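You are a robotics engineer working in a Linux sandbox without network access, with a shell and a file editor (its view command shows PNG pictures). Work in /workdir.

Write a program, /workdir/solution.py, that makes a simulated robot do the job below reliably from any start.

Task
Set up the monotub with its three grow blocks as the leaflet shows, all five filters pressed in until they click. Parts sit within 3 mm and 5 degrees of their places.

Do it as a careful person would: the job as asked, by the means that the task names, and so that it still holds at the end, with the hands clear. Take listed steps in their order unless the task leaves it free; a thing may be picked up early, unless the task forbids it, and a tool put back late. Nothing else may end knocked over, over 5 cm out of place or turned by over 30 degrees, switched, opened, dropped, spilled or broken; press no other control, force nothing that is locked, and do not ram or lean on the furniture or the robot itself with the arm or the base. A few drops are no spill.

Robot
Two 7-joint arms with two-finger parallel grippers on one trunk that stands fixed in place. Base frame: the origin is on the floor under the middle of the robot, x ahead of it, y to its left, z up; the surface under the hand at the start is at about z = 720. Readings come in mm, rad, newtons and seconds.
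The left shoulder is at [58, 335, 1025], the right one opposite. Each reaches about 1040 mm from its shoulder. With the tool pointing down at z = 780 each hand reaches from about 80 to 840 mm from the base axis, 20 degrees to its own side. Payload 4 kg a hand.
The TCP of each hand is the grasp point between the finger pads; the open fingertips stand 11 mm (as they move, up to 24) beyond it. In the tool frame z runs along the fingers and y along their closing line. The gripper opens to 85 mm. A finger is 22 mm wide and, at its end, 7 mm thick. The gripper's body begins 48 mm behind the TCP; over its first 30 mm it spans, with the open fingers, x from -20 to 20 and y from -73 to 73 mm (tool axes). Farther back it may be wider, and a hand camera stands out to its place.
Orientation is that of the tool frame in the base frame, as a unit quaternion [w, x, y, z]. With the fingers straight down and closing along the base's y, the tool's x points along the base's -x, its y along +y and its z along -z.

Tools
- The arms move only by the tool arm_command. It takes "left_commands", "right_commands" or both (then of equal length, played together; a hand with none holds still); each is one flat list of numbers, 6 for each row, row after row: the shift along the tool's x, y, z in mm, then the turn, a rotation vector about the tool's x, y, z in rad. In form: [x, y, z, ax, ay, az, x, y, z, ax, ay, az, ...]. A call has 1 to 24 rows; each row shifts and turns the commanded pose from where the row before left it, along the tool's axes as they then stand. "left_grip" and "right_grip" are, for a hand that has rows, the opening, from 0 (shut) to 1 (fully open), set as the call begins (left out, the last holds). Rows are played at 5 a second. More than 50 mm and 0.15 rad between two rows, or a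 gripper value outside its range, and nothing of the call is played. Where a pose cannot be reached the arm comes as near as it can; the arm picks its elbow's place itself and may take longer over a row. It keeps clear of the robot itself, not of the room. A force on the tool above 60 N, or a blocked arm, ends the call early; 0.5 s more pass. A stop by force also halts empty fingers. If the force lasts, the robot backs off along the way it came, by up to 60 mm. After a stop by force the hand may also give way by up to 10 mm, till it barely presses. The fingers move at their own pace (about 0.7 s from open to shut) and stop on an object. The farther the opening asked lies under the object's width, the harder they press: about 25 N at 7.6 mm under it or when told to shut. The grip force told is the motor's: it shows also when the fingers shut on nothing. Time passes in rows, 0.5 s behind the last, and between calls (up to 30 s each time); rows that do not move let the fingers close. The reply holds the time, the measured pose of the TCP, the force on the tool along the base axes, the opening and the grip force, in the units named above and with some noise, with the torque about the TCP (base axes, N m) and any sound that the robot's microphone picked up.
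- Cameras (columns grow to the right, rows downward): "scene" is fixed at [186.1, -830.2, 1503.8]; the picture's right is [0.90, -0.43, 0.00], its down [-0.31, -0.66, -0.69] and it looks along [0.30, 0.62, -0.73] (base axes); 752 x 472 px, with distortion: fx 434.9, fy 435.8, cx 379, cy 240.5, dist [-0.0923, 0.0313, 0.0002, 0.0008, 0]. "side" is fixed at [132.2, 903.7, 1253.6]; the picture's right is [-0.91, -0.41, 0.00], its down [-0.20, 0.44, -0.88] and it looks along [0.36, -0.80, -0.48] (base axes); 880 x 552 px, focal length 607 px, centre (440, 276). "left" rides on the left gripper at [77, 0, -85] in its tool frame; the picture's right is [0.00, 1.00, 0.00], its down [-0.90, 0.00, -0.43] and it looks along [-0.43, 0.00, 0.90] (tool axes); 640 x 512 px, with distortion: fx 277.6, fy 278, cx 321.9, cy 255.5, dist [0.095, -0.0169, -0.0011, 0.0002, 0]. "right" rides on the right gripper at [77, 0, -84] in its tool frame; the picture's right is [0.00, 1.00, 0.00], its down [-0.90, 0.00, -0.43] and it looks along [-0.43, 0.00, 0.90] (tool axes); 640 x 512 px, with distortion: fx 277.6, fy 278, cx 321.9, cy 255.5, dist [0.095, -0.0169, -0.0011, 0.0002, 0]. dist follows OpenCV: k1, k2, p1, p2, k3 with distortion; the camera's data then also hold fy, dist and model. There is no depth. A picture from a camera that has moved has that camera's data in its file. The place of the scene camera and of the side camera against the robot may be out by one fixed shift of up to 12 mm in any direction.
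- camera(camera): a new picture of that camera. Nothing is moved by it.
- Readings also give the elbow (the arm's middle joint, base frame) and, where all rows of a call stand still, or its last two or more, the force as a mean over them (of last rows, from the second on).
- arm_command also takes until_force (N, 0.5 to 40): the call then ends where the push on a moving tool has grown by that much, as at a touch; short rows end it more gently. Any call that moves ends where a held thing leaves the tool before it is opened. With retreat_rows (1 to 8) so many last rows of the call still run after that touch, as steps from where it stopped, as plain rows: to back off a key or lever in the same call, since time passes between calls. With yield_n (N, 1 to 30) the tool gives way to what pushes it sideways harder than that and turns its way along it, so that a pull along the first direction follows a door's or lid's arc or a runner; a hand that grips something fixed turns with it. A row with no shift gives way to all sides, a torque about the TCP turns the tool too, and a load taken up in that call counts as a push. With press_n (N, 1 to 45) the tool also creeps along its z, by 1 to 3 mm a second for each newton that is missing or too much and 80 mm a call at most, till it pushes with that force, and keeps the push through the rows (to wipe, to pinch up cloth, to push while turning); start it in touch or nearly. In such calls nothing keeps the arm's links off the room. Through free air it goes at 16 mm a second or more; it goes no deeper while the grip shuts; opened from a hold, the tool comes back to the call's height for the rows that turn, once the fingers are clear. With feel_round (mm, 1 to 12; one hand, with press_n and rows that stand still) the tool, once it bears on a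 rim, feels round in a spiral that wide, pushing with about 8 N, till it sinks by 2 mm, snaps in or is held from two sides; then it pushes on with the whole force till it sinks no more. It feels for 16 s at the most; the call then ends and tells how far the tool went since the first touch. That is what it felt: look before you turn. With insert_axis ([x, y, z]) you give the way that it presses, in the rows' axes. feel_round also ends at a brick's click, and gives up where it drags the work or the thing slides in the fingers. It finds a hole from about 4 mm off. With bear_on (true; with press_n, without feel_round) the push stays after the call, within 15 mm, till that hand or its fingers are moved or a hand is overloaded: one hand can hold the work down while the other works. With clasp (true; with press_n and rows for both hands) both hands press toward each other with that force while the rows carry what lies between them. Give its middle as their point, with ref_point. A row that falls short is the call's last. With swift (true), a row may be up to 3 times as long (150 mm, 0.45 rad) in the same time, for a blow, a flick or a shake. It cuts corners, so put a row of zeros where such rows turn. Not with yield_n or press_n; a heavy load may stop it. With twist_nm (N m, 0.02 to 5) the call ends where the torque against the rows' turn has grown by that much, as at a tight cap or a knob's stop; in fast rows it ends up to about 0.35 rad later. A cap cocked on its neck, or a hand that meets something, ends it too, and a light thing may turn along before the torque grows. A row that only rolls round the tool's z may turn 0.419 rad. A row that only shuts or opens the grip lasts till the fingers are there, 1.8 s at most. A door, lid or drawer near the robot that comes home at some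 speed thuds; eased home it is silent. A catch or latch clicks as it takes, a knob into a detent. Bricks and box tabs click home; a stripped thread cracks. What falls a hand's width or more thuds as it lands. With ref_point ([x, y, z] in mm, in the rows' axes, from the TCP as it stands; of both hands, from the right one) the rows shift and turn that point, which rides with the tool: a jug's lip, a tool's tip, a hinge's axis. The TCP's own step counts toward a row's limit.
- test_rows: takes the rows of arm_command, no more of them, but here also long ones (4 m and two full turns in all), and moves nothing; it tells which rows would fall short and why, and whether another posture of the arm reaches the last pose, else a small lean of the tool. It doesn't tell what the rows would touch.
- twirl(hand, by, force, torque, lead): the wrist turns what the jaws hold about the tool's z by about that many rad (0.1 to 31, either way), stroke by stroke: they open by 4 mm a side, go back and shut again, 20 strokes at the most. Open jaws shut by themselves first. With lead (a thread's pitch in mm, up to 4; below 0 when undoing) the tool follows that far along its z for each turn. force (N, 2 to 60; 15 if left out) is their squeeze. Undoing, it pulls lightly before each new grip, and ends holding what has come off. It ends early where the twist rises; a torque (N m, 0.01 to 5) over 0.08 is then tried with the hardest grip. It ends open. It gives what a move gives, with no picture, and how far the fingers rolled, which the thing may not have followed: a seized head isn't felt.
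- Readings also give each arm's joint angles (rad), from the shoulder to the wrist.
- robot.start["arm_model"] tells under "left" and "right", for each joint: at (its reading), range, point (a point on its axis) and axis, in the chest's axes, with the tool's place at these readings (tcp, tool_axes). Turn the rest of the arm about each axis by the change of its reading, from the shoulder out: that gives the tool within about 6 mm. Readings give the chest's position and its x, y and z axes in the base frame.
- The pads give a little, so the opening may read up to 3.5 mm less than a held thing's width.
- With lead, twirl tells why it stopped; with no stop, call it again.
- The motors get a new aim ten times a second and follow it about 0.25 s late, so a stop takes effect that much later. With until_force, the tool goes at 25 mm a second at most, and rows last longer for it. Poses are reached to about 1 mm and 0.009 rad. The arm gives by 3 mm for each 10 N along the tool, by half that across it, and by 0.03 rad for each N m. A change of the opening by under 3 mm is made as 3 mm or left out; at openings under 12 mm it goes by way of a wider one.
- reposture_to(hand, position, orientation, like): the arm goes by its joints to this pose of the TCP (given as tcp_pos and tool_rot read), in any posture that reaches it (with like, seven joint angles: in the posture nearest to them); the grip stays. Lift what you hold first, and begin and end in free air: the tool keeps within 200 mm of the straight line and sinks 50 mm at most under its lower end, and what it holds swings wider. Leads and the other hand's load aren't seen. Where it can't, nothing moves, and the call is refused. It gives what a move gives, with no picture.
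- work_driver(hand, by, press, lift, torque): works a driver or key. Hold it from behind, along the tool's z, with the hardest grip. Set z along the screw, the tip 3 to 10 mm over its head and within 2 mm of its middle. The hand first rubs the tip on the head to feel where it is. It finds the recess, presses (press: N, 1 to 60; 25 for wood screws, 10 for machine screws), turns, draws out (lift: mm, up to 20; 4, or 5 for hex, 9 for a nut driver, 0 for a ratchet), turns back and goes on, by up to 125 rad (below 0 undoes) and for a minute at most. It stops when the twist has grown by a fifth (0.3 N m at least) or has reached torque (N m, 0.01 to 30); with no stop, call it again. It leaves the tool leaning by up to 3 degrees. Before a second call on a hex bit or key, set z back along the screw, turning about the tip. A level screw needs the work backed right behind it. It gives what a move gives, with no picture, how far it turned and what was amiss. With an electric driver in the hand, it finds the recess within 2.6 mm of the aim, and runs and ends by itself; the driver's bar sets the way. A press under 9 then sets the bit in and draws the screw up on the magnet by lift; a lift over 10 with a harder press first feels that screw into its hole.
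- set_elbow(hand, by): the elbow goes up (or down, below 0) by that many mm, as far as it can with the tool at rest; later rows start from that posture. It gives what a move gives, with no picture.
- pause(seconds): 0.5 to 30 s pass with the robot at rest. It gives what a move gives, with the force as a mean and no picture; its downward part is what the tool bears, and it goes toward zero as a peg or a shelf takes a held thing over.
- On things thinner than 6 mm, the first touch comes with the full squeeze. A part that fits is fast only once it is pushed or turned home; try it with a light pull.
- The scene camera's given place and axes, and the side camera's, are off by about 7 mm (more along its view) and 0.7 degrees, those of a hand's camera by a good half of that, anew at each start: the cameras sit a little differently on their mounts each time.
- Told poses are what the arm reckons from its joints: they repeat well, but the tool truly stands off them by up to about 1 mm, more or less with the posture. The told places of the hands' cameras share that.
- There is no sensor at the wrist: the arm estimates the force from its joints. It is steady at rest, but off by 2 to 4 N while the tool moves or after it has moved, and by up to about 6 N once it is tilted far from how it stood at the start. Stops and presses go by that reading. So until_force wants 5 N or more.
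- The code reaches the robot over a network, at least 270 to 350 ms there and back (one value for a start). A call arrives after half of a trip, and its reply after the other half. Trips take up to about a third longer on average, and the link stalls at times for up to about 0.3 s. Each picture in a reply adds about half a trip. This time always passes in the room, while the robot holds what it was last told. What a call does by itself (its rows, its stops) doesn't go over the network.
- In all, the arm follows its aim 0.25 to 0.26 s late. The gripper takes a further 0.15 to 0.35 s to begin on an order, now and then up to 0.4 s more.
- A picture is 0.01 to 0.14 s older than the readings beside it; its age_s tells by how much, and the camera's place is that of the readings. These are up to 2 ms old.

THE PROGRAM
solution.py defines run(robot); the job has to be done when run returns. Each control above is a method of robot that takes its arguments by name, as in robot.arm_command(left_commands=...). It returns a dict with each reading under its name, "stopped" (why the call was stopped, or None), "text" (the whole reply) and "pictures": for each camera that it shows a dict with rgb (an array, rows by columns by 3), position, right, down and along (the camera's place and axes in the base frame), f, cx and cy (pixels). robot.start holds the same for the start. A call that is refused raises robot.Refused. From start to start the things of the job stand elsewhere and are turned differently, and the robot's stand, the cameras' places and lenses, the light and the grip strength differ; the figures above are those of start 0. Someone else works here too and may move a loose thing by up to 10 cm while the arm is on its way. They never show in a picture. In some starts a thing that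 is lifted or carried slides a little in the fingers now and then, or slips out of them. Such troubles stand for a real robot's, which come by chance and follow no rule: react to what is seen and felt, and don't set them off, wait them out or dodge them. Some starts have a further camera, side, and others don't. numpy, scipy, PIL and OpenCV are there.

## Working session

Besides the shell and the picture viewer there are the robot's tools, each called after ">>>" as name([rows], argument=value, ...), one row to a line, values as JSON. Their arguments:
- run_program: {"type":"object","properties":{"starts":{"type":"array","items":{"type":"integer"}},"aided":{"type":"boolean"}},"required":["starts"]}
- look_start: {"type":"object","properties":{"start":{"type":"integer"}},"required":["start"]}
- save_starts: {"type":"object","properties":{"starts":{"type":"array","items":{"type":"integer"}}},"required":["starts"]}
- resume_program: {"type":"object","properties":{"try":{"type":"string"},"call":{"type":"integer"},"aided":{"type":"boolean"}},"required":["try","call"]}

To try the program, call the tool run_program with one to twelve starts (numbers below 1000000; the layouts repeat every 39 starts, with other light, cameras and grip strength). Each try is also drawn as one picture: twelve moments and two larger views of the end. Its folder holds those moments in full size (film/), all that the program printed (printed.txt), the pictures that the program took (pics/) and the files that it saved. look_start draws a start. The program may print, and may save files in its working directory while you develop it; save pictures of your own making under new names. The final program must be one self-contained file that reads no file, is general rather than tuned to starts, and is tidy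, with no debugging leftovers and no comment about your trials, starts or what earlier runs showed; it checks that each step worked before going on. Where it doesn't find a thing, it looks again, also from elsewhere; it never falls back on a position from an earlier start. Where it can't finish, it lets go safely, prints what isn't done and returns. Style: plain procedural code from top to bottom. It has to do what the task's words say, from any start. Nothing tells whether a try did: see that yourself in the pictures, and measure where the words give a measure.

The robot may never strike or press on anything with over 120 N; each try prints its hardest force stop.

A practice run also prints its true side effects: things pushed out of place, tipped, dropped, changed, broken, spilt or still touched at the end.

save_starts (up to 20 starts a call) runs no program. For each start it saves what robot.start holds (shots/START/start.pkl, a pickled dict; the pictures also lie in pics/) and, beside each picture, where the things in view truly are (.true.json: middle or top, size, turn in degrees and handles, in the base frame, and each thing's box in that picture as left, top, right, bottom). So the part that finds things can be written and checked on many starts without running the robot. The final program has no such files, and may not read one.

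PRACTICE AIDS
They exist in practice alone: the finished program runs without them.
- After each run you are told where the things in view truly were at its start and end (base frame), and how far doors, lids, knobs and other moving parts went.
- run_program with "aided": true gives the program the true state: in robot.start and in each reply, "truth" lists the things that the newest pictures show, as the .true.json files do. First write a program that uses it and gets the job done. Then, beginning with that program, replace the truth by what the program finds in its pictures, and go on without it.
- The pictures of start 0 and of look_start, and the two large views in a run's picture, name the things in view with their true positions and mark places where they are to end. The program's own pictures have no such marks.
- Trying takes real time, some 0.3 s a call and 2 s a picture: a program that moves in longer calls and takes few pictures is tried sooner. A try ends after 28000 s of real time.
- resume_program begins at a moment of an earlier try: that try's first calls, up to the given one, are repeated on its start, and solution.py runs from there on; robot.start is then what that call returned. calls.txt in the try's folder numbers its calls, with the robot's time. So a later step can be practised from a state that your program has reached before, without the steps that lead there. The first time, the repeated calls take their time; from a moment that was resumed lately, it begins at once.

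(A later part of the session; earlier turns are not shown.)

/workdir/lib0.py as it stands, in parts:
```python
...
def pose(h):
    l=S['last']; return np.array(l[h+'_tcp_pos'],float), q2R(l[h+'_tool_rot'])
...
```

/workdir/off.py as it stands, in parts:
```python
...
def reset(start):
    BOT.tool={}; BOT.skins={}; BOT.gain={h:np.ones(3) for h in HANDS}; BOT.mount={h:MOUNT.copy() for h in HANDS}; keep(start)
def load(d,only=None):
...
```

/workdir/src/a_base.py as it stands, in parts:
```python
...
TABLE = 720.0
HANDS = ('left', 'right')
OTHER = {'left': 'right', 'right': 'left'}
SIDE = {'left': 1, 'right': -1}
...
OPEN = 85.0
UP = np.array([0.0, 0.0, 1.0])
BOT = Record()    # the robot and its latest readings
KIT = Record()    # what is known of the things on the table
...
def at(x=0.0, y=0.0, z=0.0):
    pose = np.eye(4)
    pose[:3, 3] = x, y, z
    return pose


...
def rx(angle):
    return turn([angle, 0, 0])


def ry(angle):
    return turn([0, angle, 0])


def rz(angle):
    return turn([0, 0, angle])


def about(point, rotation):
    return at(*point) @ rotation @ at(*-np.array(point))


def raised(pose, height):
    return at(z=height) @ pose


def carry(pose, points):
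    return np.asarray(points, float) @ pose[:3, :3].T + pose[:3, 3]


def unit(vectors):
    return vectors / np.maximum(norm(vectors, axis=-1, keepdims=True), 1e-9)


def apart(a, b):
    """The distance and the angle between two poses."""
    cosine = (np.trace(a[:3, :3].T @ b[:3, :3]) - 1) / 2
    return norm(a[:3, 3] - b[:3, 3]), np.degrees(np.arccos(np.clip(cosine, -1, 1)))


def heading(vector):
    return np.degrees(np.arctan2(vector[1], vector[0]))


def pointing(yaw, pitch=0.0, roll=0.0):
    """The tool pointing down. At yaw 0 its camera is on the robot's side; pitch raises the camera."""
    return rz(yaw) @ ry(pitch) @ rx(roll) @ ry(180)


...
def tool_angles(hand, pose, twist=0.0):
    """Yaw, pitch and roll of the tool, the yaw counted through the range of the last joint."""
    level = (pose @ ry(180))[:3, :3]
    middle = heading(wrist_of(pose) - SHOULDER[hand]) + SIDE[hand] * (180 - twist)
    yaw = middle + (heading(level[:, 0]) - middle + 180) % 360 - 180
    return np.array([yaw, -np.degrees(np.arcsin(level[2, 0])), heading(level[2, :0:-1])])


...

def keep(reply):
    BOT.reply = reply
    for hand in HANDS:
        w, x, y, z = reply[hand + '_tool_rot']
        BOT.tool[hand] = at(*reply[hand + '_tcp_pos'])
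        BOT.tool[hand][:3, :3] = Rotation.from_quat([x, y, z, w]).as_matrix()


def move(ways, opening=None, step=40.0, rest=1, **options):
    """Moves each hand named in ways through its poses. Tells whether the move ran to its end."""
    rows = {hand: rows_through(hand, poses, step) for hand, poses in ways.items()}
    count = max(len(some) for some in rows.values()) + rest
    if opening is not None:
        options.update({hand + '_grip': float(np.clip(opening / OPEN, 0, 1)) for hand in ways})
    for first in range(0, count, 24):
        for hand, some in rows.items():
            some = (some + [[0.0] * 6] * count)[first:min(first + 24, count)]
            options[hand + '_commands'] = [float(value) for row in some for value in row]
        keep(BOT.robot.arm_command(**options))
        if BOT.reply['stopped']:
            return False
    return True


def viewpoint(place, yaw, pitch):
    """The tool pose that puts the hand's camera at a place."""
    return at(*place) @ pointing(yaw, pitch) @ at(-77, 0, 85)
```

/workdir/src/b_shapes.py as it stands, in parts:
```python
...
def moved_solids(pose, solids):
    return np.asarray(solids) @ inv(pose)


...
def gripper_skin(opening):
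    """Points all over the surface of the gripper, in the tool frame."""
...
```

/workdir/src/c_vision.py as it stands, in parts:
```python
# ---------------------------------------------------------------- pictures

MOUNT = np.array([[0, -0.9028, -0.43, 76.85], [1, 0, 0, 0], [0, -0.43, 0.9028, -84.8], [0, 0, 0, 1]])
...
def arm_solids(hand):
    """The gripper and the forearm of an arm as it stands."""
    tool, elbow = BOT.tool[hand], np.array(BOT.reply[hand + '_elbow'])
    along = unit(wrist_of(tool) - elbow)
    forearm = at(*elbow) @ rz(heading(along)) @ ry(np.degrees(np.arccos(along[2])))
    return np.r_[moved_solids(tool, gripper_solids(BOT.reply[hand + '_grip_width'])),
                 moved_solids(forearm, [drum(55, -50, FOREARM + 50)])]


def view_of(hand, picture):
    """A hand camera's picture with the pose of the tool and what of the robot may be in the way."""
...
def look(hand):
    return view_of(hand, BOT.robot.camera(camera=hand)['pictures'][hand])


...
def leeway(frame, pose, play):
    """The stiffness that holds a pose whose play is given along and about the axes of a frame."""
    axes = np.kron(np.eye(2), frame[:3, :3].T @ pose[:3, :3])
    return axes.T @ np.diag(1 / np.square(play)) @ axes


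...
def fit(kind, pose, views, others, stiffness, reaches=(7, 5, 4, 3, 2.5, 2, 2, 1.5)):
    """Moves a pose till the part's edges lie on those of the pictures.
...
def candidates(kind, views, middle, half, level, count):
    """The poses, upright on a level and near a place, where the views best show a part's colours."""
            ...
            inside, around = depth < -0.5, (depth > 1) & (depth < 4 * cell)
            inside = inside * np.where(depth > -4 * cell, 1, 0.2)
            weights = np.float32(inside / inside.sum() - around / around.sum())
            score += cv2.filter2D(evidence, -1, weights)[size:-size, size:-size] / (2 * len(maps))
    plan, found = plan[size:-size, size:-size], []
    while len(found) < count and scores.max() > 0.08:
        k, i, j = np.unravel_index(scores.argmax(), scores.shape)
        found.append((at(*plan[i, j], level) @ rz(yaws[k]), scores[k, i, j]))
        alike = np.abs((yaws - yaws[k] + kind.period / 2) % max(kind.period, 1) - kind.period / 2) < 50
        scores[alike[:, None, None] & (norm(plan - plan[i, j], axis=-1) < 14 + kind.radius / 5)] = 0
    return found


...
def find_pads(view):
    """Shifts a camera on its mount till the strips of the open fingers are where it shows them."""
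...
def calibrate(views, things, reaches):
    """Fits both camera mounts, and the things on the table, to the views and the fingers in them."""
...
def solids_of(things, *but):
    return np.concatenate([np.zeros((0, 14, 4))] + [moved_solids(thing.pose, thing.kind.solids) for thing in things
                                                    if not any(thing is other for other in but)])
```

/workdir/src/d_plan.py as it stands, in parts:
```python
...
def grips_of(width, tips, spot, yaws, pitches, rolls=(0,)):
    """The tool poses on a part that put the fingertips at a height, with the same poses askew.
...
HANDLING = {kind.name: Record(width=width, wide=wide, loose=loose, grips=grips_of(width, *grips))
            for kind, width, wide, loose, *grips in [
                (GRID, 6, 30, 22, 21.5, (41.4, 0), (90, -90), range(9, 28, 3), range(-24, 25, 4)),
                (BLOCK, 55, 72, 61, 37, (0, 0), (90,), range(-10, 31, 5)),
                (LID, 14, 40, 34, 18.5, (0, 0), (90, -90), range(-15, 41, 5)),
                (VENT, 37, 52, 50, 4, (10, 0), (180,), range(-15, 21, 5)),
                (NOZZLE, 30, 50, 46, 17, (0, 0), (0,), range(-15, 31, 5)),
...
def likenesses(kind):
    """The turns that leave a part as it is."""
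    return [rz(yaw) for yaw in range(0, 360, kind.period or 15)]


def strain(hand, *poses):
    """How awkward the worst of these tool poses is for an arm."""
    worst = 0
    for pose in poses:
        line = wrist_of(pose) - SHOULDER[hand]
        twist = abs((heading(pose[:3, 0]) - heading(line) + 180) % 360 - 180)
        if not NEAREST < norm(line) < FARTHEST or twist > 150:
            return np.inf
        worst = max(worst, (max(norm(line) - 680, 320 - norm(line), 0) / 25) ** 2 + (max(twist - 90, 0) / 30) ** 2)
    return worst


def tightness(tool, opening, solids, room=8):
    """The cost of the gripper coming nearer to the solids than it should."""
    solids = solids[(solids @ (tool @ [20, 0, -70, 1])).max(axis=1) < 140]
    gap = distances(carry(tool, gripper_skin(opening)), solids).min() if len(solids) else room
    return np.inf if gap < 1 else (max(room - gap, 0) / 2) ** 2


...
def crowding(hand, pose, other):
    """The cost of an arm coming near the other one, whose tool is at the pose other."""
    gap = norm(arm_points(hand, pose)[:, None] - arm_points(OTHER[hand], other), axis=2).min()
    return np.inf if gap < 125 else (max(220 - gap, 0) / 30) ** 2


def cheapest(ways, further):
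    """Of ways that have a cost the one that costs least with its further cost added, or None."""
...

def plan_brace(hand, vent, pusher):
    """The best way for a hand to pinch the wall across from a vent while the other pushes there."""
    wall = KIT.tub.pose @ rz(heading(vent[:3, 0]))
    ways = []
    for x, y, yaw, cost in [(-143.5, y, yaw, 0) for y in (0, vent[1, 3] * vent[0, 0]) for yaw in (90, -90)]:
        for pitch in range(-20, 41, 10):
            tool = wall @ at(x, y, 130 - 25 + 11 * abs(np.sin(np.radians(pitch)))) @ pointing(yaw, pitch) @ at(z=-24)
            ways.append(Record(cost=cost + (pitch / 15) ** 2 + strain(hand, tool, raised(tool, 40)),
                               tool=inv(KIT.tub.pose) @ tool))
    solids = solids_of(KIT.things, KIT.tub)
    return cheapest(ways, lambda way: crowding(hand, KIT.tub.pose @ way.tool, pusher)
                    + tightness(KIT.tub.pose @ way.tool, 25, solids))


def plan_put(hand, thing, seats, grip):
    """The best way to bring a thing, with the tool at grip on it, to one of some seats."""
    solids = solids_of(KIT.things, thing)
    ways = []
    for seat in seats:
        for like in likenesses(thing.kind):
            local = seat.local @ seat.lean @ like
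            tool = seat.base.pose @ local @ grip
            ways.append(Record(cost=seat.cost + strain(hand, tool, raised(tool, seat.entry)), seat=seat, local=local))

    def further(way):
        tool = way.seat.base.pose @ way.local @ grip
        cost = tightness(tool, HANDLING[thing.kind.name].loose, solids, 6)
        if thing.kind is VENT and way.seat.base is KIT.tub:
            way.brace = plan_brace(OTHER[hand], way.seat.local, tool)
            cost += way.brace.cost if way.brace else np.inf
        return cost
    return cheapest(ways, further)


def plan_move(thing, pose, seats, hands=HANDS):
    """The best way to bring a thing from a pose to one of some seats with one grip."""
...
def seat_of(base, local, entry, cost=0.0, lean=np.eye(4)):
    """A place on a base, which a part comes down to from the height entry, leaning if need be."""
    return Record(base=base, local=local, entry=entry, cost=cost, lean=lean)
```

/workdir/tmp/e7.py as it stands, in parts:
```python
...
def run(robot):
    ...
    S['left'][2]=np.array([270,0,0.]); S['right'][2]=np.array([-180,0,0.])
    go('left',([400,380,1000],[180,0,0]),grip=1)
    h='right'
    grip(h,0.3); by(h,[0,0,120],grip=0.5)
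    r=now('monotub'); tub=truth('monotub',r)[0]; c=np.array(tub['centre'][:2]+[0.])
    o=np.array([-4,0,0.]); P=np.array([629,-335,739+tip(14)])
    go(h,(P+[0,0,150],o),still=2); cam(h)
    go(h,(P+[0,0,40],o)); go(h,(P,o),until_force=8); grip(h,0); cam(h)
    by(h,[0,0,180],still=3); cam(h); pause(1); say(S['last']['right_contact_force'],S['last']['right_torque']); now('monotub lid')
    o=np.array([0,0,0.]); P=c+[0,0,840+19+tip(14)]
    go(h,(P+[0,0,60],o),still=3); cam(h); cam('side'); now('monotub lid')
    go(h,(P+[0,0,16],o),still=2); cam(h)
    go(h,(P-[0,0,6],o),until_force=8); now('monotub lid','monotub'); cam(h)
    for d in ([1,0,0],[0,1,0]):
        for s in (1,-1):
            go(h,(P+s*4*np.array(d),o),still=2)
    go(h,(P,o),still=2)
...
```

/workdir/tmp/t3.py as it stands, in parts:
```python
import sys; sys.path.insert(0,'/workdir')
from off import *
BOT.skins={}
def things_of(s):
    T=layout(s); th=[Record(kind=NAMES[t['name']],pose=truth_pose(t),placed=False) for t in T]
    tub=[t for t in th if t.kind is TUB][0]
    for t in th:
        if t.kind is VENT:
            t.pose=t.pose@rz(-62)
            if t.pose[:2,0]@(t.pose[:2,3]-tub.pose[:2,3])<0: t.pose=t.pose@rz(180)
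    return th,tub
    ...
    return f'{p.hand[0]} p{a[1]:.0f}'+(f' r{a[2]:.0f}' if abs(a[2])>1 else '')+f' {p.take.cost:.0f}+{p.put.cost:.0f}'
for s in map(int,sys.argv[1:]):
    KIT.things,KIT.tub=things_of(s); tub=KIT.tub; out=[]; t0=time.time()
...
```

```bash
cd /workdir; python3 - <<'E'
p='src/d_plan.py'; s=open(p).read()
a=s.index("def plan_brace"); b=s.index("def plan_put")
s=s[:a]+'''def plan_brace(hand, vent, pusher):
    """The best way for a hand to pinch a wall of the tub while the other pushes at a vent."""
    end = rz(heading(vent[:3, 0]))
    line = (inv(end) @ vent)[1, 3]
    spots = [(-143.5, y, 90, 0) for y in (-45, 0, 45)]
    spots += [(x, y, 0, 4) for x in (-100, -50, 0) for y in (-98.5, 98.5)]
    ways = []
    for x, y, yaw, cost in spots:
        for grip in grips_of(3, 106, (x, y), (yaw, yaw + 180), range(-20, 41, 10)):
            tool = KIT.tub.pose @ end @ grip.tool
            ways.append(Record(cost=cost + grip.cost + ((y - line) / 45) ** 2 + strain(hand, tool, raised(tool, 40)),
                               tool=end @ grip.tool))
    solids = solids_of(KIT.things, KIT.tub)
    return cheapest(ways, lambda way: crowding(hand, KIT.tub.pose @ way.tool, pusher)
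                    + tightness(KIT.tub.pose @ way.tool, 25, solids))


'''+s[b:]
s=s.replace("(VENT, 37, 52, 50, 4, (10, 0), (180,), range(-15, 21, 5)),","(VENT, 37, 52, 50, 10, (13.5, 0), (180, 0), range(-15, 16, 5)),")
s=s.replace("""        worst = max(worst, (max(norm(line) - 680, 320 - norm(line), 0) / 25) ** 2 + (max(twist - 90, 0) / 30) ** 2)
""","""        worst = max(worst, (max(norm(line) - 680, 320 - norm(line), 0) / 25) ** 2 + (max(twist - 90, 0) / 30) ** 2
                    + max(-SIDE[hand] * pose[1, 3], 0) / 100)
""")
s+='''

def vent_seats(vent):
    """A filter's seat, also with the filter rolled about its stem, which lets the arm lean sideways."""
    return [seat_of(KIT.tub, vent, 40, cost, about((0, 0, 18.5), rx(side * roll)))
            for roll, cost in ((0, 0), (45, 15), (20, 40)) for side in ((1, -1) if roll else (1,))]
'''
open(p,'w').write(s)
E
cat > tmp/t4.py <<'E'
import sys; sys.path.insert(0,'/workdir')
from off import *
exec(open('/workdir/tmp/t3.py').read().split('for s in map')[0].split('from off import *')[1])
for s in map(int,sys.argv[1:]):
    KIT.things,KIT.tub=things_of(s); tub=KIT.tub; out=[]
    t=[t for t in KIT.things if t.kind is VENT][0]
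    for v in VENTS:
        o=''
        for h in HANDS:
            ps=[(plan_put(h,t,vent_seats(v),g.tool),g) for g in HANDLING[VENT.name].grips]
            p,g=min(ps,key=lambda p:p[0].cost+p[1].cost if p[0] else np.inf)
            if p:
                a=tool_angles(h,g.tool); o+=f'{h[0]}{p.cost:.0f}(p{a[1]:.0f}{"F" if g.tool[0,0]<0 else ""}{"R" if p.seat.cost else ""} b{p.brace.cost:.0f}) '
        out.append(o)
    print(s,tub.pose[:2,3],round(heading(tub.pose[:2,0])),'|'.join(out).replace('p-0','p0'),flush=True)
E
export OPENBLAS_NUM_THREADS=1; time (python3 tmp/t4.py 1 2 3 5 7 8 13 14 > tmp/o1 & python3 tmp/t4.py 19 20 24 25 33 35 36 37 > tmp/o2; wait); cat tmp/o1 tmp/o2
```

```text
1 [ 450. -100.] -90 l19(p-5R b1) r0(p0F b0) |l19(p-10R b1) r0(p0F b0) |l0(p0F b0) r16(p0 b16) |l0(p0F b0) r17(p0 b16) 
2 [592. 101.] 3 l18(p0R b0) |l9(p5 b3) |l7(p15F b7) r4(p5F b3) |l14(p0F b14) r4(p10F b2) 
3 [602. -98.] -161 l16(p15F b15) r2(p0F b2) |l13(p-15 b10) r5(p0F b5) |l15(p-5R b0) |l17(p-5R b0) 
5 [546. -52.] 163 l0(p0F b0) r8(p-15 b7) |l1(p0F b0) r14(p5F b14) |r6(p5 b0) |r1(p0 b1) 
7 [ 488. -102.] 116 l0(p0F b0) r23(p-5R b7) |l0(p0F b0) r25(p-10R b10) |r0(p0 b0) |r0(p0 b0) 
8 [594.  55.] -138 l21(p-15 b21) r0(p0F b0) |l22(p-5R b6) r0(p0F b0) |l0(p0 b0) |l6(p5 b0) 
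13 [588.   6.] 39 l15(p-5R b0) |l0(p0 b0) |l22(p-5R b6) r1(p0F b1) |l20(p-15 b19) r0(p0F b0) 
14 [530.  33.] 34 l1(p0 b0) |l0(p0 b0) |l14(p-15 b13) r0(p0F b0) |l15(p-15 b15) r0(p0F b0) 
19 [681. -11.] -62 r0(p0 b0) |r15(p-5R b0) |l0(p0F b0) r25(p-10R b8) |l1(p0F b1) r27(p-5R b10) 
20 [603. 134.] 1 l19(p0R b1) |l10(p5 b4) |l8(p15F b8) r5(p0F b4) |l15(p5F b15) r6(p15F b4) 
24 [570.  43.] 178 l5(p0F b5) r3(p10F b2) |l3(p0F b3) r4(p0F b4) |l9(p5 b3) r18(p0R b0) |l17(p0R b0) r16(p0R b0) 
25 [ 576. -146.] 172 l2(p10F b1) r9(p15F b9) |l3(p10F b1) r15(p5F b15) |r8(p5 b3) |r4(p0 b3) 
33 [531. -81.] -62 r0(p0 b0) |r0(p0 b0) |l0(p0F b0) r25(p-10R b9) |l0(p0F b0) r23(p-5R b7) 
35 [520.  27.] -4 l8(p5 b2) r3(p0 b1) |l3(p0 b2) r15(p-5R b0) |l1(p0F b0) r1(p0F b1) |l2(p0F b2) r2(p10F b1) 
36 [ 589. -111.] 163 l2(p0F b1) r11(p15F b11) |l2(p0F b0) r15(p10F b15) |r15(p-5R b0) |r3(p0 b2) 
37 [ 488. -192.] -17 r2(p0 b2) |r1(p0 b1) |l2(p0F b0) r16(p0F b16) |l1(p0F b0) r8(p15F b8) 
real	0m40.522s
user	1m15.279s
sys	0m0.612s
```

```bash
cd /workdir; python3 - <<'E'
p='src/c_vision.py'; s=open(p).read()
s=s.replace("""        alike = np.abs((yaws - yaws[k] + kind.period / 2) % max(kind.period, 1) - kind.period / 2) < 50
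        scores[alike[:, None, None] & (norm(plan - plan[i, j], axis=-1) < 14 + kind.radius / 5)] = 0
""","""        scores[:, norm(plan - plan[i, j], axis=-1) < 20 + kind.radius / 5] = 0
""")
open(p,'w').write(s)
p='src/a_base.py'; s=open(p).read()
s=s.replace("""def keep(reply):
    BOT.reply = reply
""","""def keep(reply):
    BOT.reply = reply
    BOT.heard += str(reply.get('heard') or '')
""")
s=s.replace("""        if BOT.reply['stopped']:
            return False
    return True

""","""        if BOT.reply['stopped']:
            note('stopped', BOT.reply['stopped'][:90], {h: (show(BOT.tool[h]), BOT.reply[h + '_contact_force']) for h in ways})  #D
            return False
    for h in ways:  #D
        if max(apart(BOT.tool[h], ways[h][-1])) > 3: note('short', h, show(BOT.tool[h]), show(ways[h][-1]))  #D
    return True


def nudge(shifts):
    \"\"\"Shifts the aim of each hand named in shifts, also where it bears on something.\"\"\"
    keep(BOT.robot.arm_command(**{hand + '_commands': [*map(float, shift @ BOT.tool[hand][:3, :3])] + [0.0] * 9
                                  for hand, shift in shifts.items()}))


def set_grip(hand, opening):
    \"\"\"Opens or shuts a hand where it is. Returns the opening that it comes to.\"\"\"
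    keep(BOT.robot.arm_command(**{hand + '_commands': [0.0] * 18, hand + '_grip': max(opening / OPEN, 0.0)}))
    return BOT.reply[hand + '_grip_width']

""")
open(p,'w').write(s)
p='off.py'; s=open(p).read()
s=s.replace("BOT.tool={}; BOT.skins={};","BOT.tool={}; BOT.heard=''; BOT.skins={};")
open(p,'w').write(s)
E
git mv src/d_plan.py src/e_plan.py 2>/dev/null || mv src/d_plan.py src/e_plan.py
cat > src/d_track.py <<'E'
# ---------------------------------------------------------------- keeping track of the things
# A thing has a kind and a pose. It counts as placed once it belongs to the tub and moves with it.

NOWHERE = at(z=-2000)
RESTING = [10, 10, 0.01, 0.005, 0.005, 10]    # the play of a thing that stands on a level
PERCHED = [5, 5, 2, 2, 2, 5]                  # of one that has just been let go
GRIPPED = [5, 0.5, 5, 1.5, 8, 1.5]            # of one between the fingers, in the tool's axes


def company(thing):
    """The things that move as one with a thing."""
    return [other for other in KIT.things if other.placed] if thing.placed else [thing]


def fit_thing(thing, pose, views, play=RESTING):
    others = np.r_[solids_of(KIT.things, *company(thing)),
                   moved_solids(pose @ inv(thing.pose), solids_of(company(thing), thing))]
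    return fit(thing.kind, pose, views, others, leeway(pose, pose, play))


def search(thing, views, middle, half):
    """The best fit of a thing in an area, away from the others of its kind, or None."""
    level = thing.pose[2, 3] if thing.placed and thing is not KIT.tub else TABLE
    twins = [other.pose[:3, 3] for other in KIT.things if other.kind is thing.kind and other is not thing]
    best = None
    for pose, score in candidates(thing.kind, views, middle, half, level, 3 + len(twins)):
        if score < 0.2 or any(norm(pose[:3, 3] - twin) < 25 for twin in twins):
            continue
        step = {VENT.name: 30, LID.name: 180}.get(thing.kind.name, 360)
        for yaw in range(0, 360, step):
            result = fit_thing(thing, pose @ rz(yaw), views)
            result.merit = result.share + score
            if result.merit > (best.merit if best else 0.8) and result.share > 0.35:
                best = result
    note('search', thing.kind.name, best and (show(best.pose), round(best.share, 2), round(best.merit, 2), best.count))  #D
    return best


def settle(thing, pose):
    """Gives a thing a new pose; of the poses that look the same, the one nearest to the old."""
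    if thing.kind.period:
        pose = min((pose @ like for like in likenesses(thing.kind)), key=lambda new: apart(new, thing.pose)[1])
    change = pose @ inv(thing.pose)
    for other in company(thing):
        other.pose = change @ other.pose


def locate(thing, views):
    """Finds a thing again at or near its place. Tells whether it did."""
    result = fit_thing(thing, thing.pose, views)
    note('locate', thing.kind.name, show(inv(thing.pose) @ result.pose), round(result.share, 2), result.count)  #D
    if result.share < 0.55:
        other = search(thing, views, thing.pose[:2, 3], (130, 130))
        if other and other.share > result.share:
            result = other
    if result.share > 0.4:
        settle(thing, result.pose)
    return result.share > 0.4


def find_in_hand(thing, view):
    """Finds how a held thing sits in the fingers. Tells whether it is there."""
    def attempt(slide):
        pose = view.tool @ slide @ inv(thing.grip)
        return fit(thing.kind, pose, [view], solids_of([]), leeway(view.tool, pose, GRIPPED))
    result = attempt(at())
    if result.share < 0.6:
        slides = [at(x, 0, z) @ ry(angle) for x in (-5, 0, 5) for z in (0, 6) for angle in (-20, -10, 0, 10, 20)]
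        result = max([result] + [attempt(slide) for slide in slides], key=lambda some: some.share)
    note('in hand', thing.kind.name, show(inv(view.tool) @ result.pose @ thing.grip), round(result.share, 2), result.count)  #D
    if result.share > 0.3:
        thing.pose, thing.grip = result.pose, inv(result.pose) @ view.tool
    return result.share > 0.3
E
cat > src/f_act.py <<'E'
# ---------------------------------------------------------------- getting about

PARKED = {hand: at(380, 500 * SIDE[hand], 1020) @ pointing(180) for hand in HANDS}


class Setback(Exception):
    """A step did not go as it should."""


def expect(condition, otherwise):
    if not condition:
        note('SETBACK', otherwise)  #D
        raise Setback(otherwise)


def follow(hand):
    """Lets what a hand holds go along with it."""
    if BOT.held[hand]:
        BOT.held[hand].pose = BOT.tool[hand] @ inv(BOT.held[hand].grip)


def go(hand, *poses, **options):
    ended = move({hand: poses}, **options)
    follow(hand)
    thing = BOT.held[hand]
    if thing and BOT.reply[hand + '_grip_width'] < HANDLING[thing.kind.name].width - 4:
        BOT.held[hand] = None
        expect(False, f'the {thing.kind.name} slipped out of the fingers')
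    return ended


def creep(hand, *poses, step=5.0):
    """Moves slowly and stops at a touch. Tells whether the hand got to the last pose."""
    go(hand, *poses, step=step, until_force=8)
    return apart(BOT.tool[hand], poses[-1])[0] < 3


def travel(hand, pose, opening=None):
    """Goes up till the hand and its load are above everything, across, and down to a pose."""
    thing = BOT.held[hand]
    points = gripper_skin(OPEN / 2)
    if thing:
        points = np.r_[points, carry(inv(thing.grip), thing.kind.edges[:, 0])]
    top = max(TABLE + TUB.height, *(carry(other.pose, other.kind.edges[:, 0])[:, 2].max()
                                    for other in KIT.things if other is not thing))
    above = [raised(end, max(top + 25 - carry(end, points)[:, 2].min(), 0)) for end in (BOT.tool[hand], pose)]
    if max(apart(BOT.tool[hand], pose)) < 12:
        above = []
    expect(go(hand, *above, pose, opening=opening), 'the way was blocked')


def park(hand):
    if apart(BOT.tool[hand], PARKED[hand])[0] > 20:
        travel(hand, PARKED[hand], OPEN)


# ---------------------------------------------------------------- surveying the table

def tour(variant):
    """Pictures of the whole table from above; each variant takes them from other places."""
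    shift = np.array([(0, 0, 0), (-70, 60, -30), (50, -40, 20)][variant % 3])
    views = []
    for hand in HANDS:
        if BOT.tool[hand][2, 3] < 980:
            park(hand)
    for place, pitch in (((560, 480, 1150), 5), ((720, 270, 1150), 30)):
        move({hand: [viewpoint((place + shift) * (1, SIDE[hand], 1), 180, pitch)] for hand in HANDS}, OPEN)
        views += [look(hand) for hand in HANDS]
    for hand in HANDS:
        post = viewpoint(((560, 90, 1170) + shift) * (1, SIDE[hand], 1), 90 * SIDE[hand], 20)
        move({hand: [post], OTHER[hand]: [PARKED[OTHER[hand]]]})
        views.append(look(hand))
    return views


def find_all(views, things):
    """Finds the things again or anew. Returns those that are missing."""
    missing = []
    for thing in things:
        if not (thing.pose[2, 3] > 0 and locate(thing, views)):
            result = search(thing, views, (620, -40), (400, 820))
            if result:
                settle(thing, result.pose)
            else:
                missing.append(thing)
    return missing


def survey():
    """Finds everything that stands on the table, looking again from elsewhere if need be."""
    missing = [thing for thing in KIT.things if thing is KIT.top or not thing.placed]
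    for _ in range(3):
        missing = find_all(tour(KIT.tours), missing)
        KIT.tours += 1
        if not missing:
            return


def first_survey():
    """Calibrates the hand cameras on the fingers and the things, and finds the things."""
    views = [view_of(hand, BOT.robot.start['pictures'][hand]) for hand in HANDS]
    views += tour(0)
    for view in views[2:4]:
        find_pads(view)
    calibrate(views, [], (3, 2, 2, 1.5))
    for some in (KIT.things[:3], KIT.things[3:]):
        find_all(views, some)
        found = [thing for thing in KIT.things if thing.pose[2, 3] > 0]
        calibrate(views, found, (4, 3, 2, 2, 1.5))
    KIT.tours = 1
    if len(found) < len(KIT.things):
        survey()
    feet = [carry(thing.pose, thing.kind.edges[:, 0])[:, :2] for thing in found]
    KIT.area = cv2.convexHull(np.float32(np.concatenate(feet + [np.zeros((0, 2))])))
    note('survey', [(t.kind.name, show(t.pose)) for t in KIT.things], [show(inv(MOUNT) @ BOT.mount[h]) for h in HANDS])  #D


def stays(thing, view):
    """Finds a thing again, from higher up if need be. Tells whether it still is where it was."""
    before = thing.pose
    if not locate(thing, [view]):
        go(view.hand, raised(BOT.tool[view.hand], 1080 - BOT.tool[view.hand][2, 3]))
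        expect(locate(thing, [look(view.hand)]), f'the {thing.kind.name} is not where it was')
        return False
    distance, angle = apart(before, thing.pose)
    return distance < 8 and (angle < 6 or not thing.kind.period)


# ---------------------------------------------------------------- taking and putting

def take(way):
    """Takes a thing as planned. Tells False, with the hand empty, if the thing has been moved."""
    hand, thing, handling = way.hand, way.thing, HANDLING[way.thing.kind.name]
    grip = way.take.like @ way.take.tool
    note('take', thing.kind.name, hand, tool_angles(hand, thing.pose @ grip).round(), round(way.cost, 1))  #D
    park(OTHER[hand])
    travel(hand, raised(thing.pose @ grip, 110 if thing.kind.radius > 50 else 70), OPEN)
    if not stays(thing, look(hand)):
        return False
    tool = thing.pose @ grip
    go(hand, raised(tool, 45), opening=handling.wide, rest=3)
    expect(creep(hand, tool), f'something is in the way at the {thing.kind.name}')
    width = set_grip(hand, handling.width - 12)
    note('width', width)  #D
    expect(-3 < width - handling.width < (12 if thing.kind is GRID else 3), f'the fingers missed the {thing.kind.name}')
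    thing.grip, thing.home, BOT.held[hand] = way.grip.tool, thing.pose, thing
    go(hand, raised(tool, 40), step=8)
    expect(find_in_hand(thing, look(hand)), f'the {thing.kind.name} is not in the fingers')
    return True


def let_go(hand):
    """Opens a hand and draws it up, clear of what it held."""
    thing, BOT.held[hand] = BOT.held[hand], None
    set_grip(hand, HANDLING[thing.kind.name].loose if thing else BOT.reply[hand + '_grip_width'] + 18)
    go(hand, raised(BOT.tool[hand], 45), step=12)


def watch(hand):
    """A picture of the tub's rim from a corner, past the big part that the other hand holds over it."""
    posts = []
    for corner in (35, 50, 130, 145, 215, 230, 310, 325):
        for distance, height, pitch in ((300, 290, -20), (340, 300, -25), (270, 290, -10)):
            post = KIT.tub.pose @ rz(corner) @ viewpoint((distance, 0, height), 180, pitch)
            posts.append(Record(cost=strain(hand, post) + max(post[0, 3] - 600, 0) / 10, pose=post))
    post = cheapest(posts, lambda post: crowding(hand, post.pose, BOT.tool[OTHER[hand]]))
    expect(post, 'there is no place to watch the tub from')
    travel(hand, post.pose, OPEN)
    return look(hand)


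def aim(hand, seats, offset):
    """Brings the held thing to an offset from the best of its seats, and looks at both.

    Returns the way chosen, with the pose that the thing is to have.
    """
    thing = BOT.held[hand]
    for _ in range(4):
        way = plan_put(hand, thing, seats, thing.grip)
        expect(way, f'the {thing.kind.name} cannot be put in its place as it is held')
        base = way.seat.base
        travel(hand, raised(base.pose @ way.seat.local @ offset @ inv(way.seat.local) @ way.local @ thing.grip,
                            way.seat.entry + 20))
        view = look(hand)
        expect(find_in_hand(thing, view), f'the {thing.kind.name} is not in the fingers')
        bias = at()
        if base.placed and thing.kind.radius > 100:
            view = watch(OTHER[hand])
            seen = fit_thing(thing, thing.pose, [view])
            note('watched', show(inv(thing.pose) @ seen.pose), round(seen.share, 2), seen.count)  #D
            bias = thing.pose @ inv(seen.pose) if seen.share > 0.4 else at()
        if not base.placed or stays(KIT.top, view):
            way.goal = bias @ base.pose @ way.local
            note('put', thing.kind.name, tool_angles(hand, way.goal @ thing.grip).round(), round(way.cost, 1))  #D
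            return way
        park(OTHER[hand])
    expect(False, 'the tub does not keep still')


def lower(hand, goal, entry):
    """Lowers the held thing from the height entry to a pose. Tells whether it got there."""
    thing = BOT.held[hand]
    go(hand, raised(goal, entry) @ thing.grip, step=10)
    go(hand, raised(goal, entry) @ thing.grip)
    if entry > 50:
        if not creep(hand, raised(goal, 14) @ thing.grip):
            return False
        find_in_hand(thing, look(hand))
        go(hand, raised(goal, 12) @ thing.grip, step=3)
    creep(hand, raised(goal, 3) @ thing.grip, step=3)
    if not BOT.reply['stopped']:
        creep(hand, raised(goal, -0.5) @ thing.grip, step=1)
    note('lowered', show(inv(goal) @ thing.pose), BOT.reply[hand + '_contact_force'])  #D
    return thing.pose[2, 3] - goal[2, 3] < 3.5


def press(shifts):
    """Pushes on in small steps till there is a click, then eases off. Tells whether it clicked."""
    hand = list(shifts)[0]
    before, BOT.heard, steps = np.array(BOT.reply[hand + '_contact_force']), '', 0
    while 'snap' not in BOT.heard and steps < 18 and (before - BOT.reply[hand + '_contact_force']) @ unit(shifts[hand]) < 34:
        nudge(shifts)
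        steps += 1
    note('pressed', steps, BOT.heard, [BOT.reply[h + '_contact_force'] for h in shifts])  #D
    force = (before - BOT.reply[hand + '_contact_force']) @ unit(shifts[hand])
    while force > 2 and steps > 0:
        back = min(max(int(force / 5), 1), steps)
        nudge({name: -back * shift for name, shift in shifts.items()})
        force, steps = (before - BOT.reply[hand + '_contact_force']) @ unit(shifts[hand]), steps - back
    note('eased', steps, [BOT.reply[h + '_contact_force'] for h in shifts])  #D
    follow(hand)
    return 'snap' in BOT.heard


def put_down(hand, seats):
    """Sets the held thing down on one of the seats; the fan filter is pressed home. Returns the seat."""
    thing = BOT.held[hand]
    for _ in range(3):
        way = aim(hand, seats, at())
        if thing.kind is CAP and way.seat.base.placed:
            done = lower(hand, raised(way.goal, 2.5), way.seat.entry) and press({hand: -1.2 * UP})
        else:
            done = lower(hand, way.goal, way.seat.entry)
        if done:
            let_go(hand)
            thing.pose = way.goal @ inv(way.local) @ way.seat.local
            return way.seat
        go(hand, raised(way.goal, way.seat.entry) @ thing.grip, step=12)
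    expect(False, f'the {thing.kind.name} does not go into its place')


def brace(hand, grip):
    """Pinches a wall of the tub."""
    travel(hand, raised(KIT.tub.pose @ grip, 60), 30)
    expect(stays(KIT.tub, look(hand)), 'the tub has been moved')
    expect(creep(hand, raised(KIT.tub.pose @ grip, 35), KIT.tub.pose @ grip), 'something is in the way at the wall')
    expect(1 < set_grip(hand, 0) < 6, 'the fingers missed the wall')


def push_in(hand, seats):
    """Pushes the held filter into a vent till it clicks, while the other hand holds the tub."""
    thing, helper = BOT.held[hand], OTHER[hand]
    way = aim(hand, seats, at(55))
    brace(helper, way.brace.tool)
    for _ in range(3):
        view = look(hand)
        expect(find_in_hand(thing, view) and locate(KIT.tub, [view]), 'the filter or its vent cannot be seen')
        goal = KIT.tub.pose @ way.local
        outward = goal[:3, 0]
        before, nearly, home = (at(*gap * outward) @ goal @ thing.grip for gap in (40, 20, 1))
        expect(creep(hand, before, nearly), 'something is in the way at the vent')
        go(hand, nearly)
        creep(hand, home, step=1.5)
        note('entered', show(inv(goal) @ thing.pose), BOT.reply[hand + '_contact_force'])  #D
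        if (thing.pose - goal)[:3, 3] @ outward < 5 and press({hand: -1.2 * outward, helper: 1.2 * outward}):
            set_grip(hand, HANDLING[VENT.name].loose)
            BOT.held[hand], thing.pose = None, KIT.tub.pose @ way.local
            go(hand, at(*12 * outward) @ BOT.tool[hand], raised(before, 30), step=12)
            let_go(helper)
            park(helper)
            return way.seat
        go(hand, before, raised(at(*55 * outward) @ home, 60), step=8)
    expect(False, 'the vent filter does not click')


def sits(hand, thing, seat):
    """Looks at a thing that has been let go. Tells whether it sits in its seat."""
    go(hand, raised(BOT.tool[hand], 125 if thing.kind.radius > 50 else 25), opening=OPEN)
    view = look(hand)
    if thing.kind is not LID:
        before = KIT.top.pose
        expect(locate(KIT.top, [view]), 'the tub is not where it was')
        thing.pose = KIT.top.pose @ inv(before) @ thing.pose
    result = fit_thing(thing, thing.pose, [view], PERCHED)
    error = inv(seat.base.pose @ seat.local) @ result.pose
    note('SITS', thing.kind.name, show(error), round(result.share, 2), result.count)  #D
    expect(result.share > 0.35, f'the {thing.kind.name} is not where it was put')
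    thing.pose = result.pose
    if thing.kind is VENT:
        return norm(carry(error, (0, 0, 18.5)) - (0, 0, 18.5)) < 3 and error[0, 0] > np.cos(np.radians(5))
    slack = 1.6 if thing.kind in (GRID, BLOCK) else 5
    return (norm(error[:2, 3]) < slack and abs(error[2, 3]) < 2.5 and error[2, 2] > np.cos(np.radians(2.5))
            and (not thing.kind.period or abs(error[1, 0]) < np.sin(np.radians(2.5))))


# ---------------------------------------------------------------- the job

def install(kind, seats):
    """Brings a part of a kind into one of its seats, trying again where something goes wrong."""
    things = [thing for thing in KIT.things if thing.kind is kind and not thing.placed]
    for _ in range(6):
        try:
            ways = [way for way in (plan_move(thing, thing.pose, seats) for thing in things) if way]
            expect(ways, f'no hand can bring the {kind.name} to its place')
            way = min(ways, key=lambda way: way.cost)
            things = [way.thing]
            if take(way):
                seat = (push_in if kind is VENT else put_down)(way.hand, seats)
                if sits(way.hand, way.thing, seat):
                    way.thing.placed = True
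                    return way.thing
        except Setback as setback:
            raise  #D
    expect(False, f'the {kind.name} is not in its place')


def assemble():
    """The steps of the leaflet."""
    grid = install(GRID, [seat_of(KIT.tub, at(z=4), 135)])
    for pocket in POCKETS:
        side = np.sign(pocket[0, 3])
        install(BLOCK, [seat_of(grid, raised(pocket, -4), 125, (lean / 4) ** 2, about((-27.5 * side, 0, 0), ry(-lean * side)))
                        for lean in (range(4, 10) if side else [0])])
    for vent in sorted(VENTS, key=lambda vent: -(KIT.tub.pose @ vent)[0, 3]):
        install(VENT, vent_seats(vent))
    KIT.top = install(LID, [seat_of(KIT.tub, at(z=120) @ rz(yaw), 18) for yaw in (0, 180)])
    install(NOZZLE, [seat_of(KIT.top, at(*NOZZLE_HOLE, 5), 22)])
    install(GAUGE, [seat_of(KIT.top, at(*GAUGE_HOLE, 6), 22)])
    fan = install(FAN, [seat_of(KIT.top, at(*FAN_HOLE, 14), 18)])
    install(CAP, [seat_of(fan, at(z=18), 16)])


def begin(robot):
    BOT.robot, BOT.tool, BOT.skins, BOT.heard = robot, {}, {}, ''
    BOT.gain = {hand: np.ones(3) for hand in HANDS}
    BOT.mount = {hand: MOUNT for hand in HANDS}
    BOT.held = {hand: None for hand in HANDS}
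    keep(robot.start)
    KIT.things = [Record(kind=kind, pose=NOWHERE, placed=kind is TUB) for kind in PARTS]
    KIT.tub = KIT.top = KIT.things[0]


def run(robot):
    begin(robot)
    first_survey()
    assemble()
    for hand in HANDS:
        park(hand)
    print('The monotub is set up.')
E
cat > devlog.py <<'E'


# ---- development logging (not part of the final program) ----
_run = run
_LOG = []
_OUT = []
def show(T):
    return '(%.1f %.1f %.1f | %.1f %.1f %.1f)' % (*T[:3, 3], *Rotation.from_matrix(T[:3, :3]).as_euler('xyz', degrees=True))
def note(*a):
    if not _OUT: _OUT.append(open('log.txt', 'w', buffering=1))
    print(len(_LOG) - 1, 't%.0f' % BOT.reply['t'], *a, file=_OUT[0])
def run(robot):
    import pickle, traceback, time
    log = _LOG
    del log[:]
    def strip(r):
        d = {k: v for k, v in r.items() if k != 'pictures'}
        d['pictures'] = {c: {a: b for a, b in p.items() if a != 'rgb'} for c, p in r.get('pictures', {}).items()}
        if hasattr(KIT, 'things'):
            d['state'] = ([(t.kind.name, t.pose.copy(), t.placed) for t in KIT.things], dict(BOT.mount))
        return d
    class W:
        Refused = robot.Refused
        start = robot.start
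        def __getattr__(self, name):
            f = getattr(robot, name)
            def g(**kw):
                try:
                    r = f(**kw)
                except robot.Refused as e:
                    log.append((name, kw, {'refused': str(e), 'pictures': {}}))
                    raise
                log.append((name, kw, strip(r)))
                if r.get('truth'): globals()['TRUTH'] = r['truth']
                if r.get('heard') and r['heard'] != 'snap': note('HEARD', r['heard'])
                return r
            return g
    log.append(('start', {}, strip(robot.start)))
    globals()['TRUTH'] = robot.start.get('truth')
    try:
        _run(W())
    except Exception:
        print(traceback.format_exc()[-900:])
    finally:
        print('cpu', round(time.process_time(), 1), 'calls', len(log) - 1)
        pickle.dump(log, open('log.pkl', 'wb'))
E
cat > build.sh <<'E'
#!/bin/bash
cd /workdir
if [ "$1" = final ]; then cat src/*.py | grep -v '#D$' > solution.py; else cat src/*.py $1 devlog.py > solution.py; fi
python3 -m py_compile solution.py && wc -l solution.py
E
chmod +x build.sh; for f in src/d_track.py src/e_plan.py; do tail -c 2 $f | od -c | head -1; printf '\n\n' >> $f; done; sed -i 's/(VENT, 37, 52, 50, 10, (13.5, 0)/(VENT, 37, 52, 50, 10, (13, 0)/' src/e_plan.py; ./build.sh
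```

```text
0000000   3  \n
0000000   ]  \n
1312 solution.py
```

>>> run_program(starts=[0], aided=true)

```text
start 0: the program ran to its end; ended at 116 s after 44 calls; force stops 0; side effects: none; picture: runs/011_start0/film.png
truly, at the start (base frame, mm): monotub middle [450.0, 0.0, 785.0], turned -90.0 degrees; drain grid middle [756.0, 162.0, 740.0], turned 58.0 degrees; grow block middle [412.0, 497.0, 750.0], turned 166.0 degrees; grow block middle [574.0, 477.0, 750.0], turned -55.0 degrees; grow block middle [448.0, 364.0, 750.0], turned -91.0 degrees; monotub lid middle [629.0, -335.0, 740.0], turned -94.0 degrees; humidity gauge middle [316.0, -377.0, 733.0], turned -142.0 degrees; mist nozzle middle [386.0, -586.0, 742.0], turned -163.0 degrees; air fan middle [421.0, -381.0, 732.0], turned 77.0 degrees; vent filter middle [410.0, 236.0, 738.0], turned -24.0 degrees; vent filter middle [398.0, 183.0, 738.0], turned -22.0 degrees; vent filter middle [408.0, -294.0, 738.0], turned -58.0 degrees; vent filter middle [425.0, -234.0, 738.0], turned -60.0 degrees; fan filter middle [405.0, -496.0, 729.0], turned 117.0 degrees
truly, at the end (base frame, mm): monotub middle [449.0, 0.0, 785.0], turned -90.0 degrees; drain grid middle [449.0, 0.0, 744.0], turned 88.0 degrees; grow block middle [412.0, 497.0, 750.0], turned 166.0 degrees; grow block middle [574.0, 477.0, 750.0], turned -55.0 degrees; grow block middle [448.0, 370.0, 747.0], turned 70.0 degrees; monotub lid middle [629.0, -335.0, 740.0], turned -94.0 degrees; humidity gauge middle [316.0, -377.0, 733.0], turned -142.0 degrees; mist nozzle middle [386.0, -586.0, 742.0], turned -163.0 degrees; air fan middle [421.0, -381.0, 732.0], turned 77.0 degrees; vent filter middle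 [410.0, 236.0, 738.0], turned -24.0 degrees; vent filter middle [398.0, 183.0, 738.0], turned -22.0 degrees; vent filter middle [408.0, -294.0, 738.0], turned -58.0 degrees; vent filter middle [425.0, -234.0, 738.0], turned -60.0 degrees; fan filter middle [405.0, -496.0, 729.0], turned 117.0 degrees
"solution.py", line 1146, in put_down
    way = aim(hand, seats, at())
  File "solution.py", line 1089, in aim
    travel(hand, raised(base.pose @ way.seat.local @ offset @ inv(way.seat.local) @ way.local @ thing.grip,
    ~~~~~~^^^^^^^^^^^^^^^^^^^^^^^^^^^^^^^^^^^^^^^^^^^^^^^^^^^^^^^^^^^^^^^^^^^^^^^^^^^^^^^^^^^^^^^^^^^^^^^^^
                        way.seat.entry + 20))
                        ^^^^^^^^^^^^^^^^^^^^^
  File "solution.py", line 956, in travel
    expect(go(hand, *above, pose, opening=opening), 'the way was blocked')
           ~~^^^^^^^^^^^^^^^^^^^^^^^^^^^^^^^^^^^^^
  File "solution.py", line 935, in go
    expect(False, f'the {thing.kind.name} slipped out of the fingers')
    ~~~~~~^^^^^^^^^^^^^^^^^^^^^^^^^^^^^^^^^^^^^^^^^^^^^^^^^^^^^^^^^^^^
  File "solution.py", line 920, in expect
    raise Setback(otherwise)
<run_path>.Setback: the grow block slipped out of the fingers

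cpu 35.9 calls 44
```

```bash
cd /workdir; cut -c1-260 runs/011_start0/log.txt; python3 - <<'E'
import pickle
log=pickle.load(open('/workdir/runs/011_start0/log.pkl','rb'))
for n in (41,42,43,44):
    name,kw,r=log[n]; print(n,name,{k:(len(v)//6 if isinstance(v,list) else v) for k,v in kw.items()},{k:v for k,v in r.items() if k.startswith('left_') and 'joint' not in k or k in('stopped','heard','t')})
print(log[44][2]['text'][-600:])
E
```

```text
11 t19 search tub ('(451.3 1.4 720.0 | -0.0 0.0 90.3)', np.float64(0.49), np.float64(0.9), 1583)
11 t19 search lid ('(629.7 -334.6 720.0 | 0.0 -0.0 -93.6)', np.float64(0.8), np.float64(1.59), 1390)
11 t19 search drain grid ('(756.1 162.9 720.0 | -0.0 -0.0 58.2)', np.float64(0.45), np.float64(1.27), 871)
11 t19 search grow block ('(448.6 364.8 720.0 | 0.0 0.0 88.7)', np.float64(0.92), np.float64(1.63), 232)
11 t19 search grow block ('(412.0 497.4 720.0 | 0.0 -0.0 166.4)', np.float64(0.9), np.float64(1.53), 166)
11 t19 search grow block ('(573.8 477.5 720.0 | -0.0 0.0 125.2)', np.float64(0.86), np.float64(1.45), 188)
11 t19 search vent filter ('(408.4 -293.1 720.0 | -0.0 0.0 -119.7)', np.float64(0.93), np.float64(1.66), 198)
11 t19 search vent filter ('(425.7 -233.2 720.0 | -0.0 0.0 -121.9)', np.float64(0.95), np.float64(1.63), 222)
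11 t19 search vent filter ('(410.0 237.4 720.0 | -0.0 -0.0 93.5)', np.float64(0.87), np.float64(1.49), 220)
11 t19 search vent filter ('(398.1 184.4 720.0 | -0.0 -0.0 95.2)', np.float64(0.84), np.float64(1.34), 223)
11 t19 search mist nozzle ('(387.5 -584.9 720.0 | 0.0 -0.0 -1.2)', np.float64(0.66), np.float64(1.33), 90)
11 t19 search humidity gauge ('(316.6 -375.9 720.0 | -0.0 -0.0 0.6)', np.float64(0.92), np.float64(1.43), 97)
11 t19 search fan ('(422.2 -380.2 720.0 | -0.0 0.0 76.9)', np.float64(0.79), np.float64(1.51), 337)
11 t19 search fan filter ('(406.3 -494.2 720.0 | -0.0 0.0 -0.6)', np.float64(0.84), np.float64(1.59), 247)
11 t19 survey [('tub', '(450.5 0.8 720.0 | 0.0 -0.0 -90.0)'), ('lid', '(629.9 -334.3 720.0 | 0.0 -0.0 -93.5)'), ('drain grid', '(756.0 162.6 720.0 | -0.0 -0.0 58.1)'), ('grow block', '(448.5 364.7 720.0 | 0.0 0.0 88.7)'), ('grow block', '(411.7 497.4 720.0 | -
11 t19 take drain grid left [148.   9.  -0.] 0.5
14 t58 locate drain grid (0.1 -0.4 0.0 | 0.0 -0.0 0.2) 0.6 178
17 t65 width 5.9
19 t68 in hand drain grid (-0.1 0.5 -0.8 | 0.4 -0.2 0.0) 0.7 84
21 t72 in hand drain grid (0.1 0.1 -0.0 | 0.3 -0.1 0.0) 0.72 85
23 t76 watched (0.7 -0.8 -0.0 | 0.0 0.0 1.4) 0.46 145
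23 t76 locate tub (-0.0 0.1 -0.0 | 0.0 0.0 -0.1) 0.82 256
23 t76 put drain grid [179.   9.   1.] 0.0
28 t86 in hand drain grid (0.0 0.0 0.0 | 0.0 -0.1 -0.1) 0.71 84
31 t91 lowered (-0.7 -0.3 0.9 | -0.1 0.4 0.1) [-0.8, 0.5, -1.3]
35 t97 locate tub (0.0 -1.3 -0.0 | 0.0 -0.0 -0.2) 0.64 390
35 t97 SITS drain grid (-0.3 0.5 1.4 | 0.0 0.2 -1.2) 0.94 184
35 t97 take grow block left [179.  -0.   0.] 3.1
38 t104 locate grow block (-0.0 0.3 0.0 | -0.0 0.0 -0.1) 0.91 66
41 t112 width 54.9
43 t114 in hand grow block (-1.2 0.0 0.5 | 0.0 -0.3 0.1) 0.83 66
44 t114 HEARD thud
44 t116 stopped stopped in row 6 (left hand): the held thing left the tool; the commanded pose is now the  {'left': ('(450.8 264.1 934.4 | -177.6 -0.2 -1.4)', [0.1, -1.3, 1.1])}
44 t116 SETBACK the grow block slipped out of the fingers
41 arm_command {'left_commands': 3, 'left_grip': 0.5058823529411764} {'stopped': None, 't': 111.5, 'left_tcp_pos': [448.8, 365.1, 776.9], 'left_tool_rot': [0.0, 1.0, -0.01, 0.0], 'left_contact_force': [-1.8, 1.1, 1.1], 'left_mean force': [-2.09, 0.55, 2.31], 'left_torque': [-0.16, -0.25, 0.15], 'left_grip_width': 54.9, 'left_grip_force': 24.7, 'left_elbow': [301.9, 390.1, 1363.1]}
42 arm_command {'left_commands': 6} {'stopped': None, 't': 113.6, 'left_tcp_pos': [448.9, 365.0, 817.3], 'left_tool_rot': [0.0, 1.0, -0.015, -0.001], 'left_contact_force': [0.7, 0.4, -5.3], 'left_torque': [-0.07, 0.01, -0.05], 'left_grip_width': 54.9, 'left_grip_force': 25.0, 'left_elbow': [271.1, 388.9, 1384.0]}
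43 camera {'camera': 'left'} {'stopped': None}
44 arm_command {'left_commands': 13} {'stopped': 'stopped in row 6 (left hand): the held thing left the tool; the commanded pose is now the measured one', 't': 115.9, 'left_tcp_pos': [450.8, 264.1, 934.4], 'left_tool_rot': [-0.021, 1.0, -0.012, 0.002], 'left_contact_force': [0.1, -1.3, 1.1], 'left_torque': [0.0, 0.1, 0.06], 'left_grip_width': 43.1, 'left_grip_force': 0.0, 'left_elbow': [203.9, 338.8, 1420.1], 'heard': 'thud'}
right_tcp_pos: [380.9, -500.9, 1018.5]
right_tool_rot: [-0.001, 1.0, 0.003, 0.001]
right_contact_force: [-0.4, 1.3, 1.1]
right_torque: [-0.25, -0.07, 0.06]
right_grip_width: 85.1
right_grip_force: 0.0
right_joint angles: [-0.56, 0.168, -0.077, 1.766, 0.012, 1.206, 0.485]
right_elbow: [115.9, -372.1, 1440.2]
left joints allow a turn about the tool's z of: [4.363, -4.189]
chest position: [0.1, 0.0, 1024.8]
chest axes: [[1.0, 0.0003, 0.0], [-0.0003, 1.0, 0.0002], [0.0, -0.0002, 1.0]]
heard: thud
stopped in row 6 (left hand): the held thing left the tool; the commanded pose is now the measured one
```

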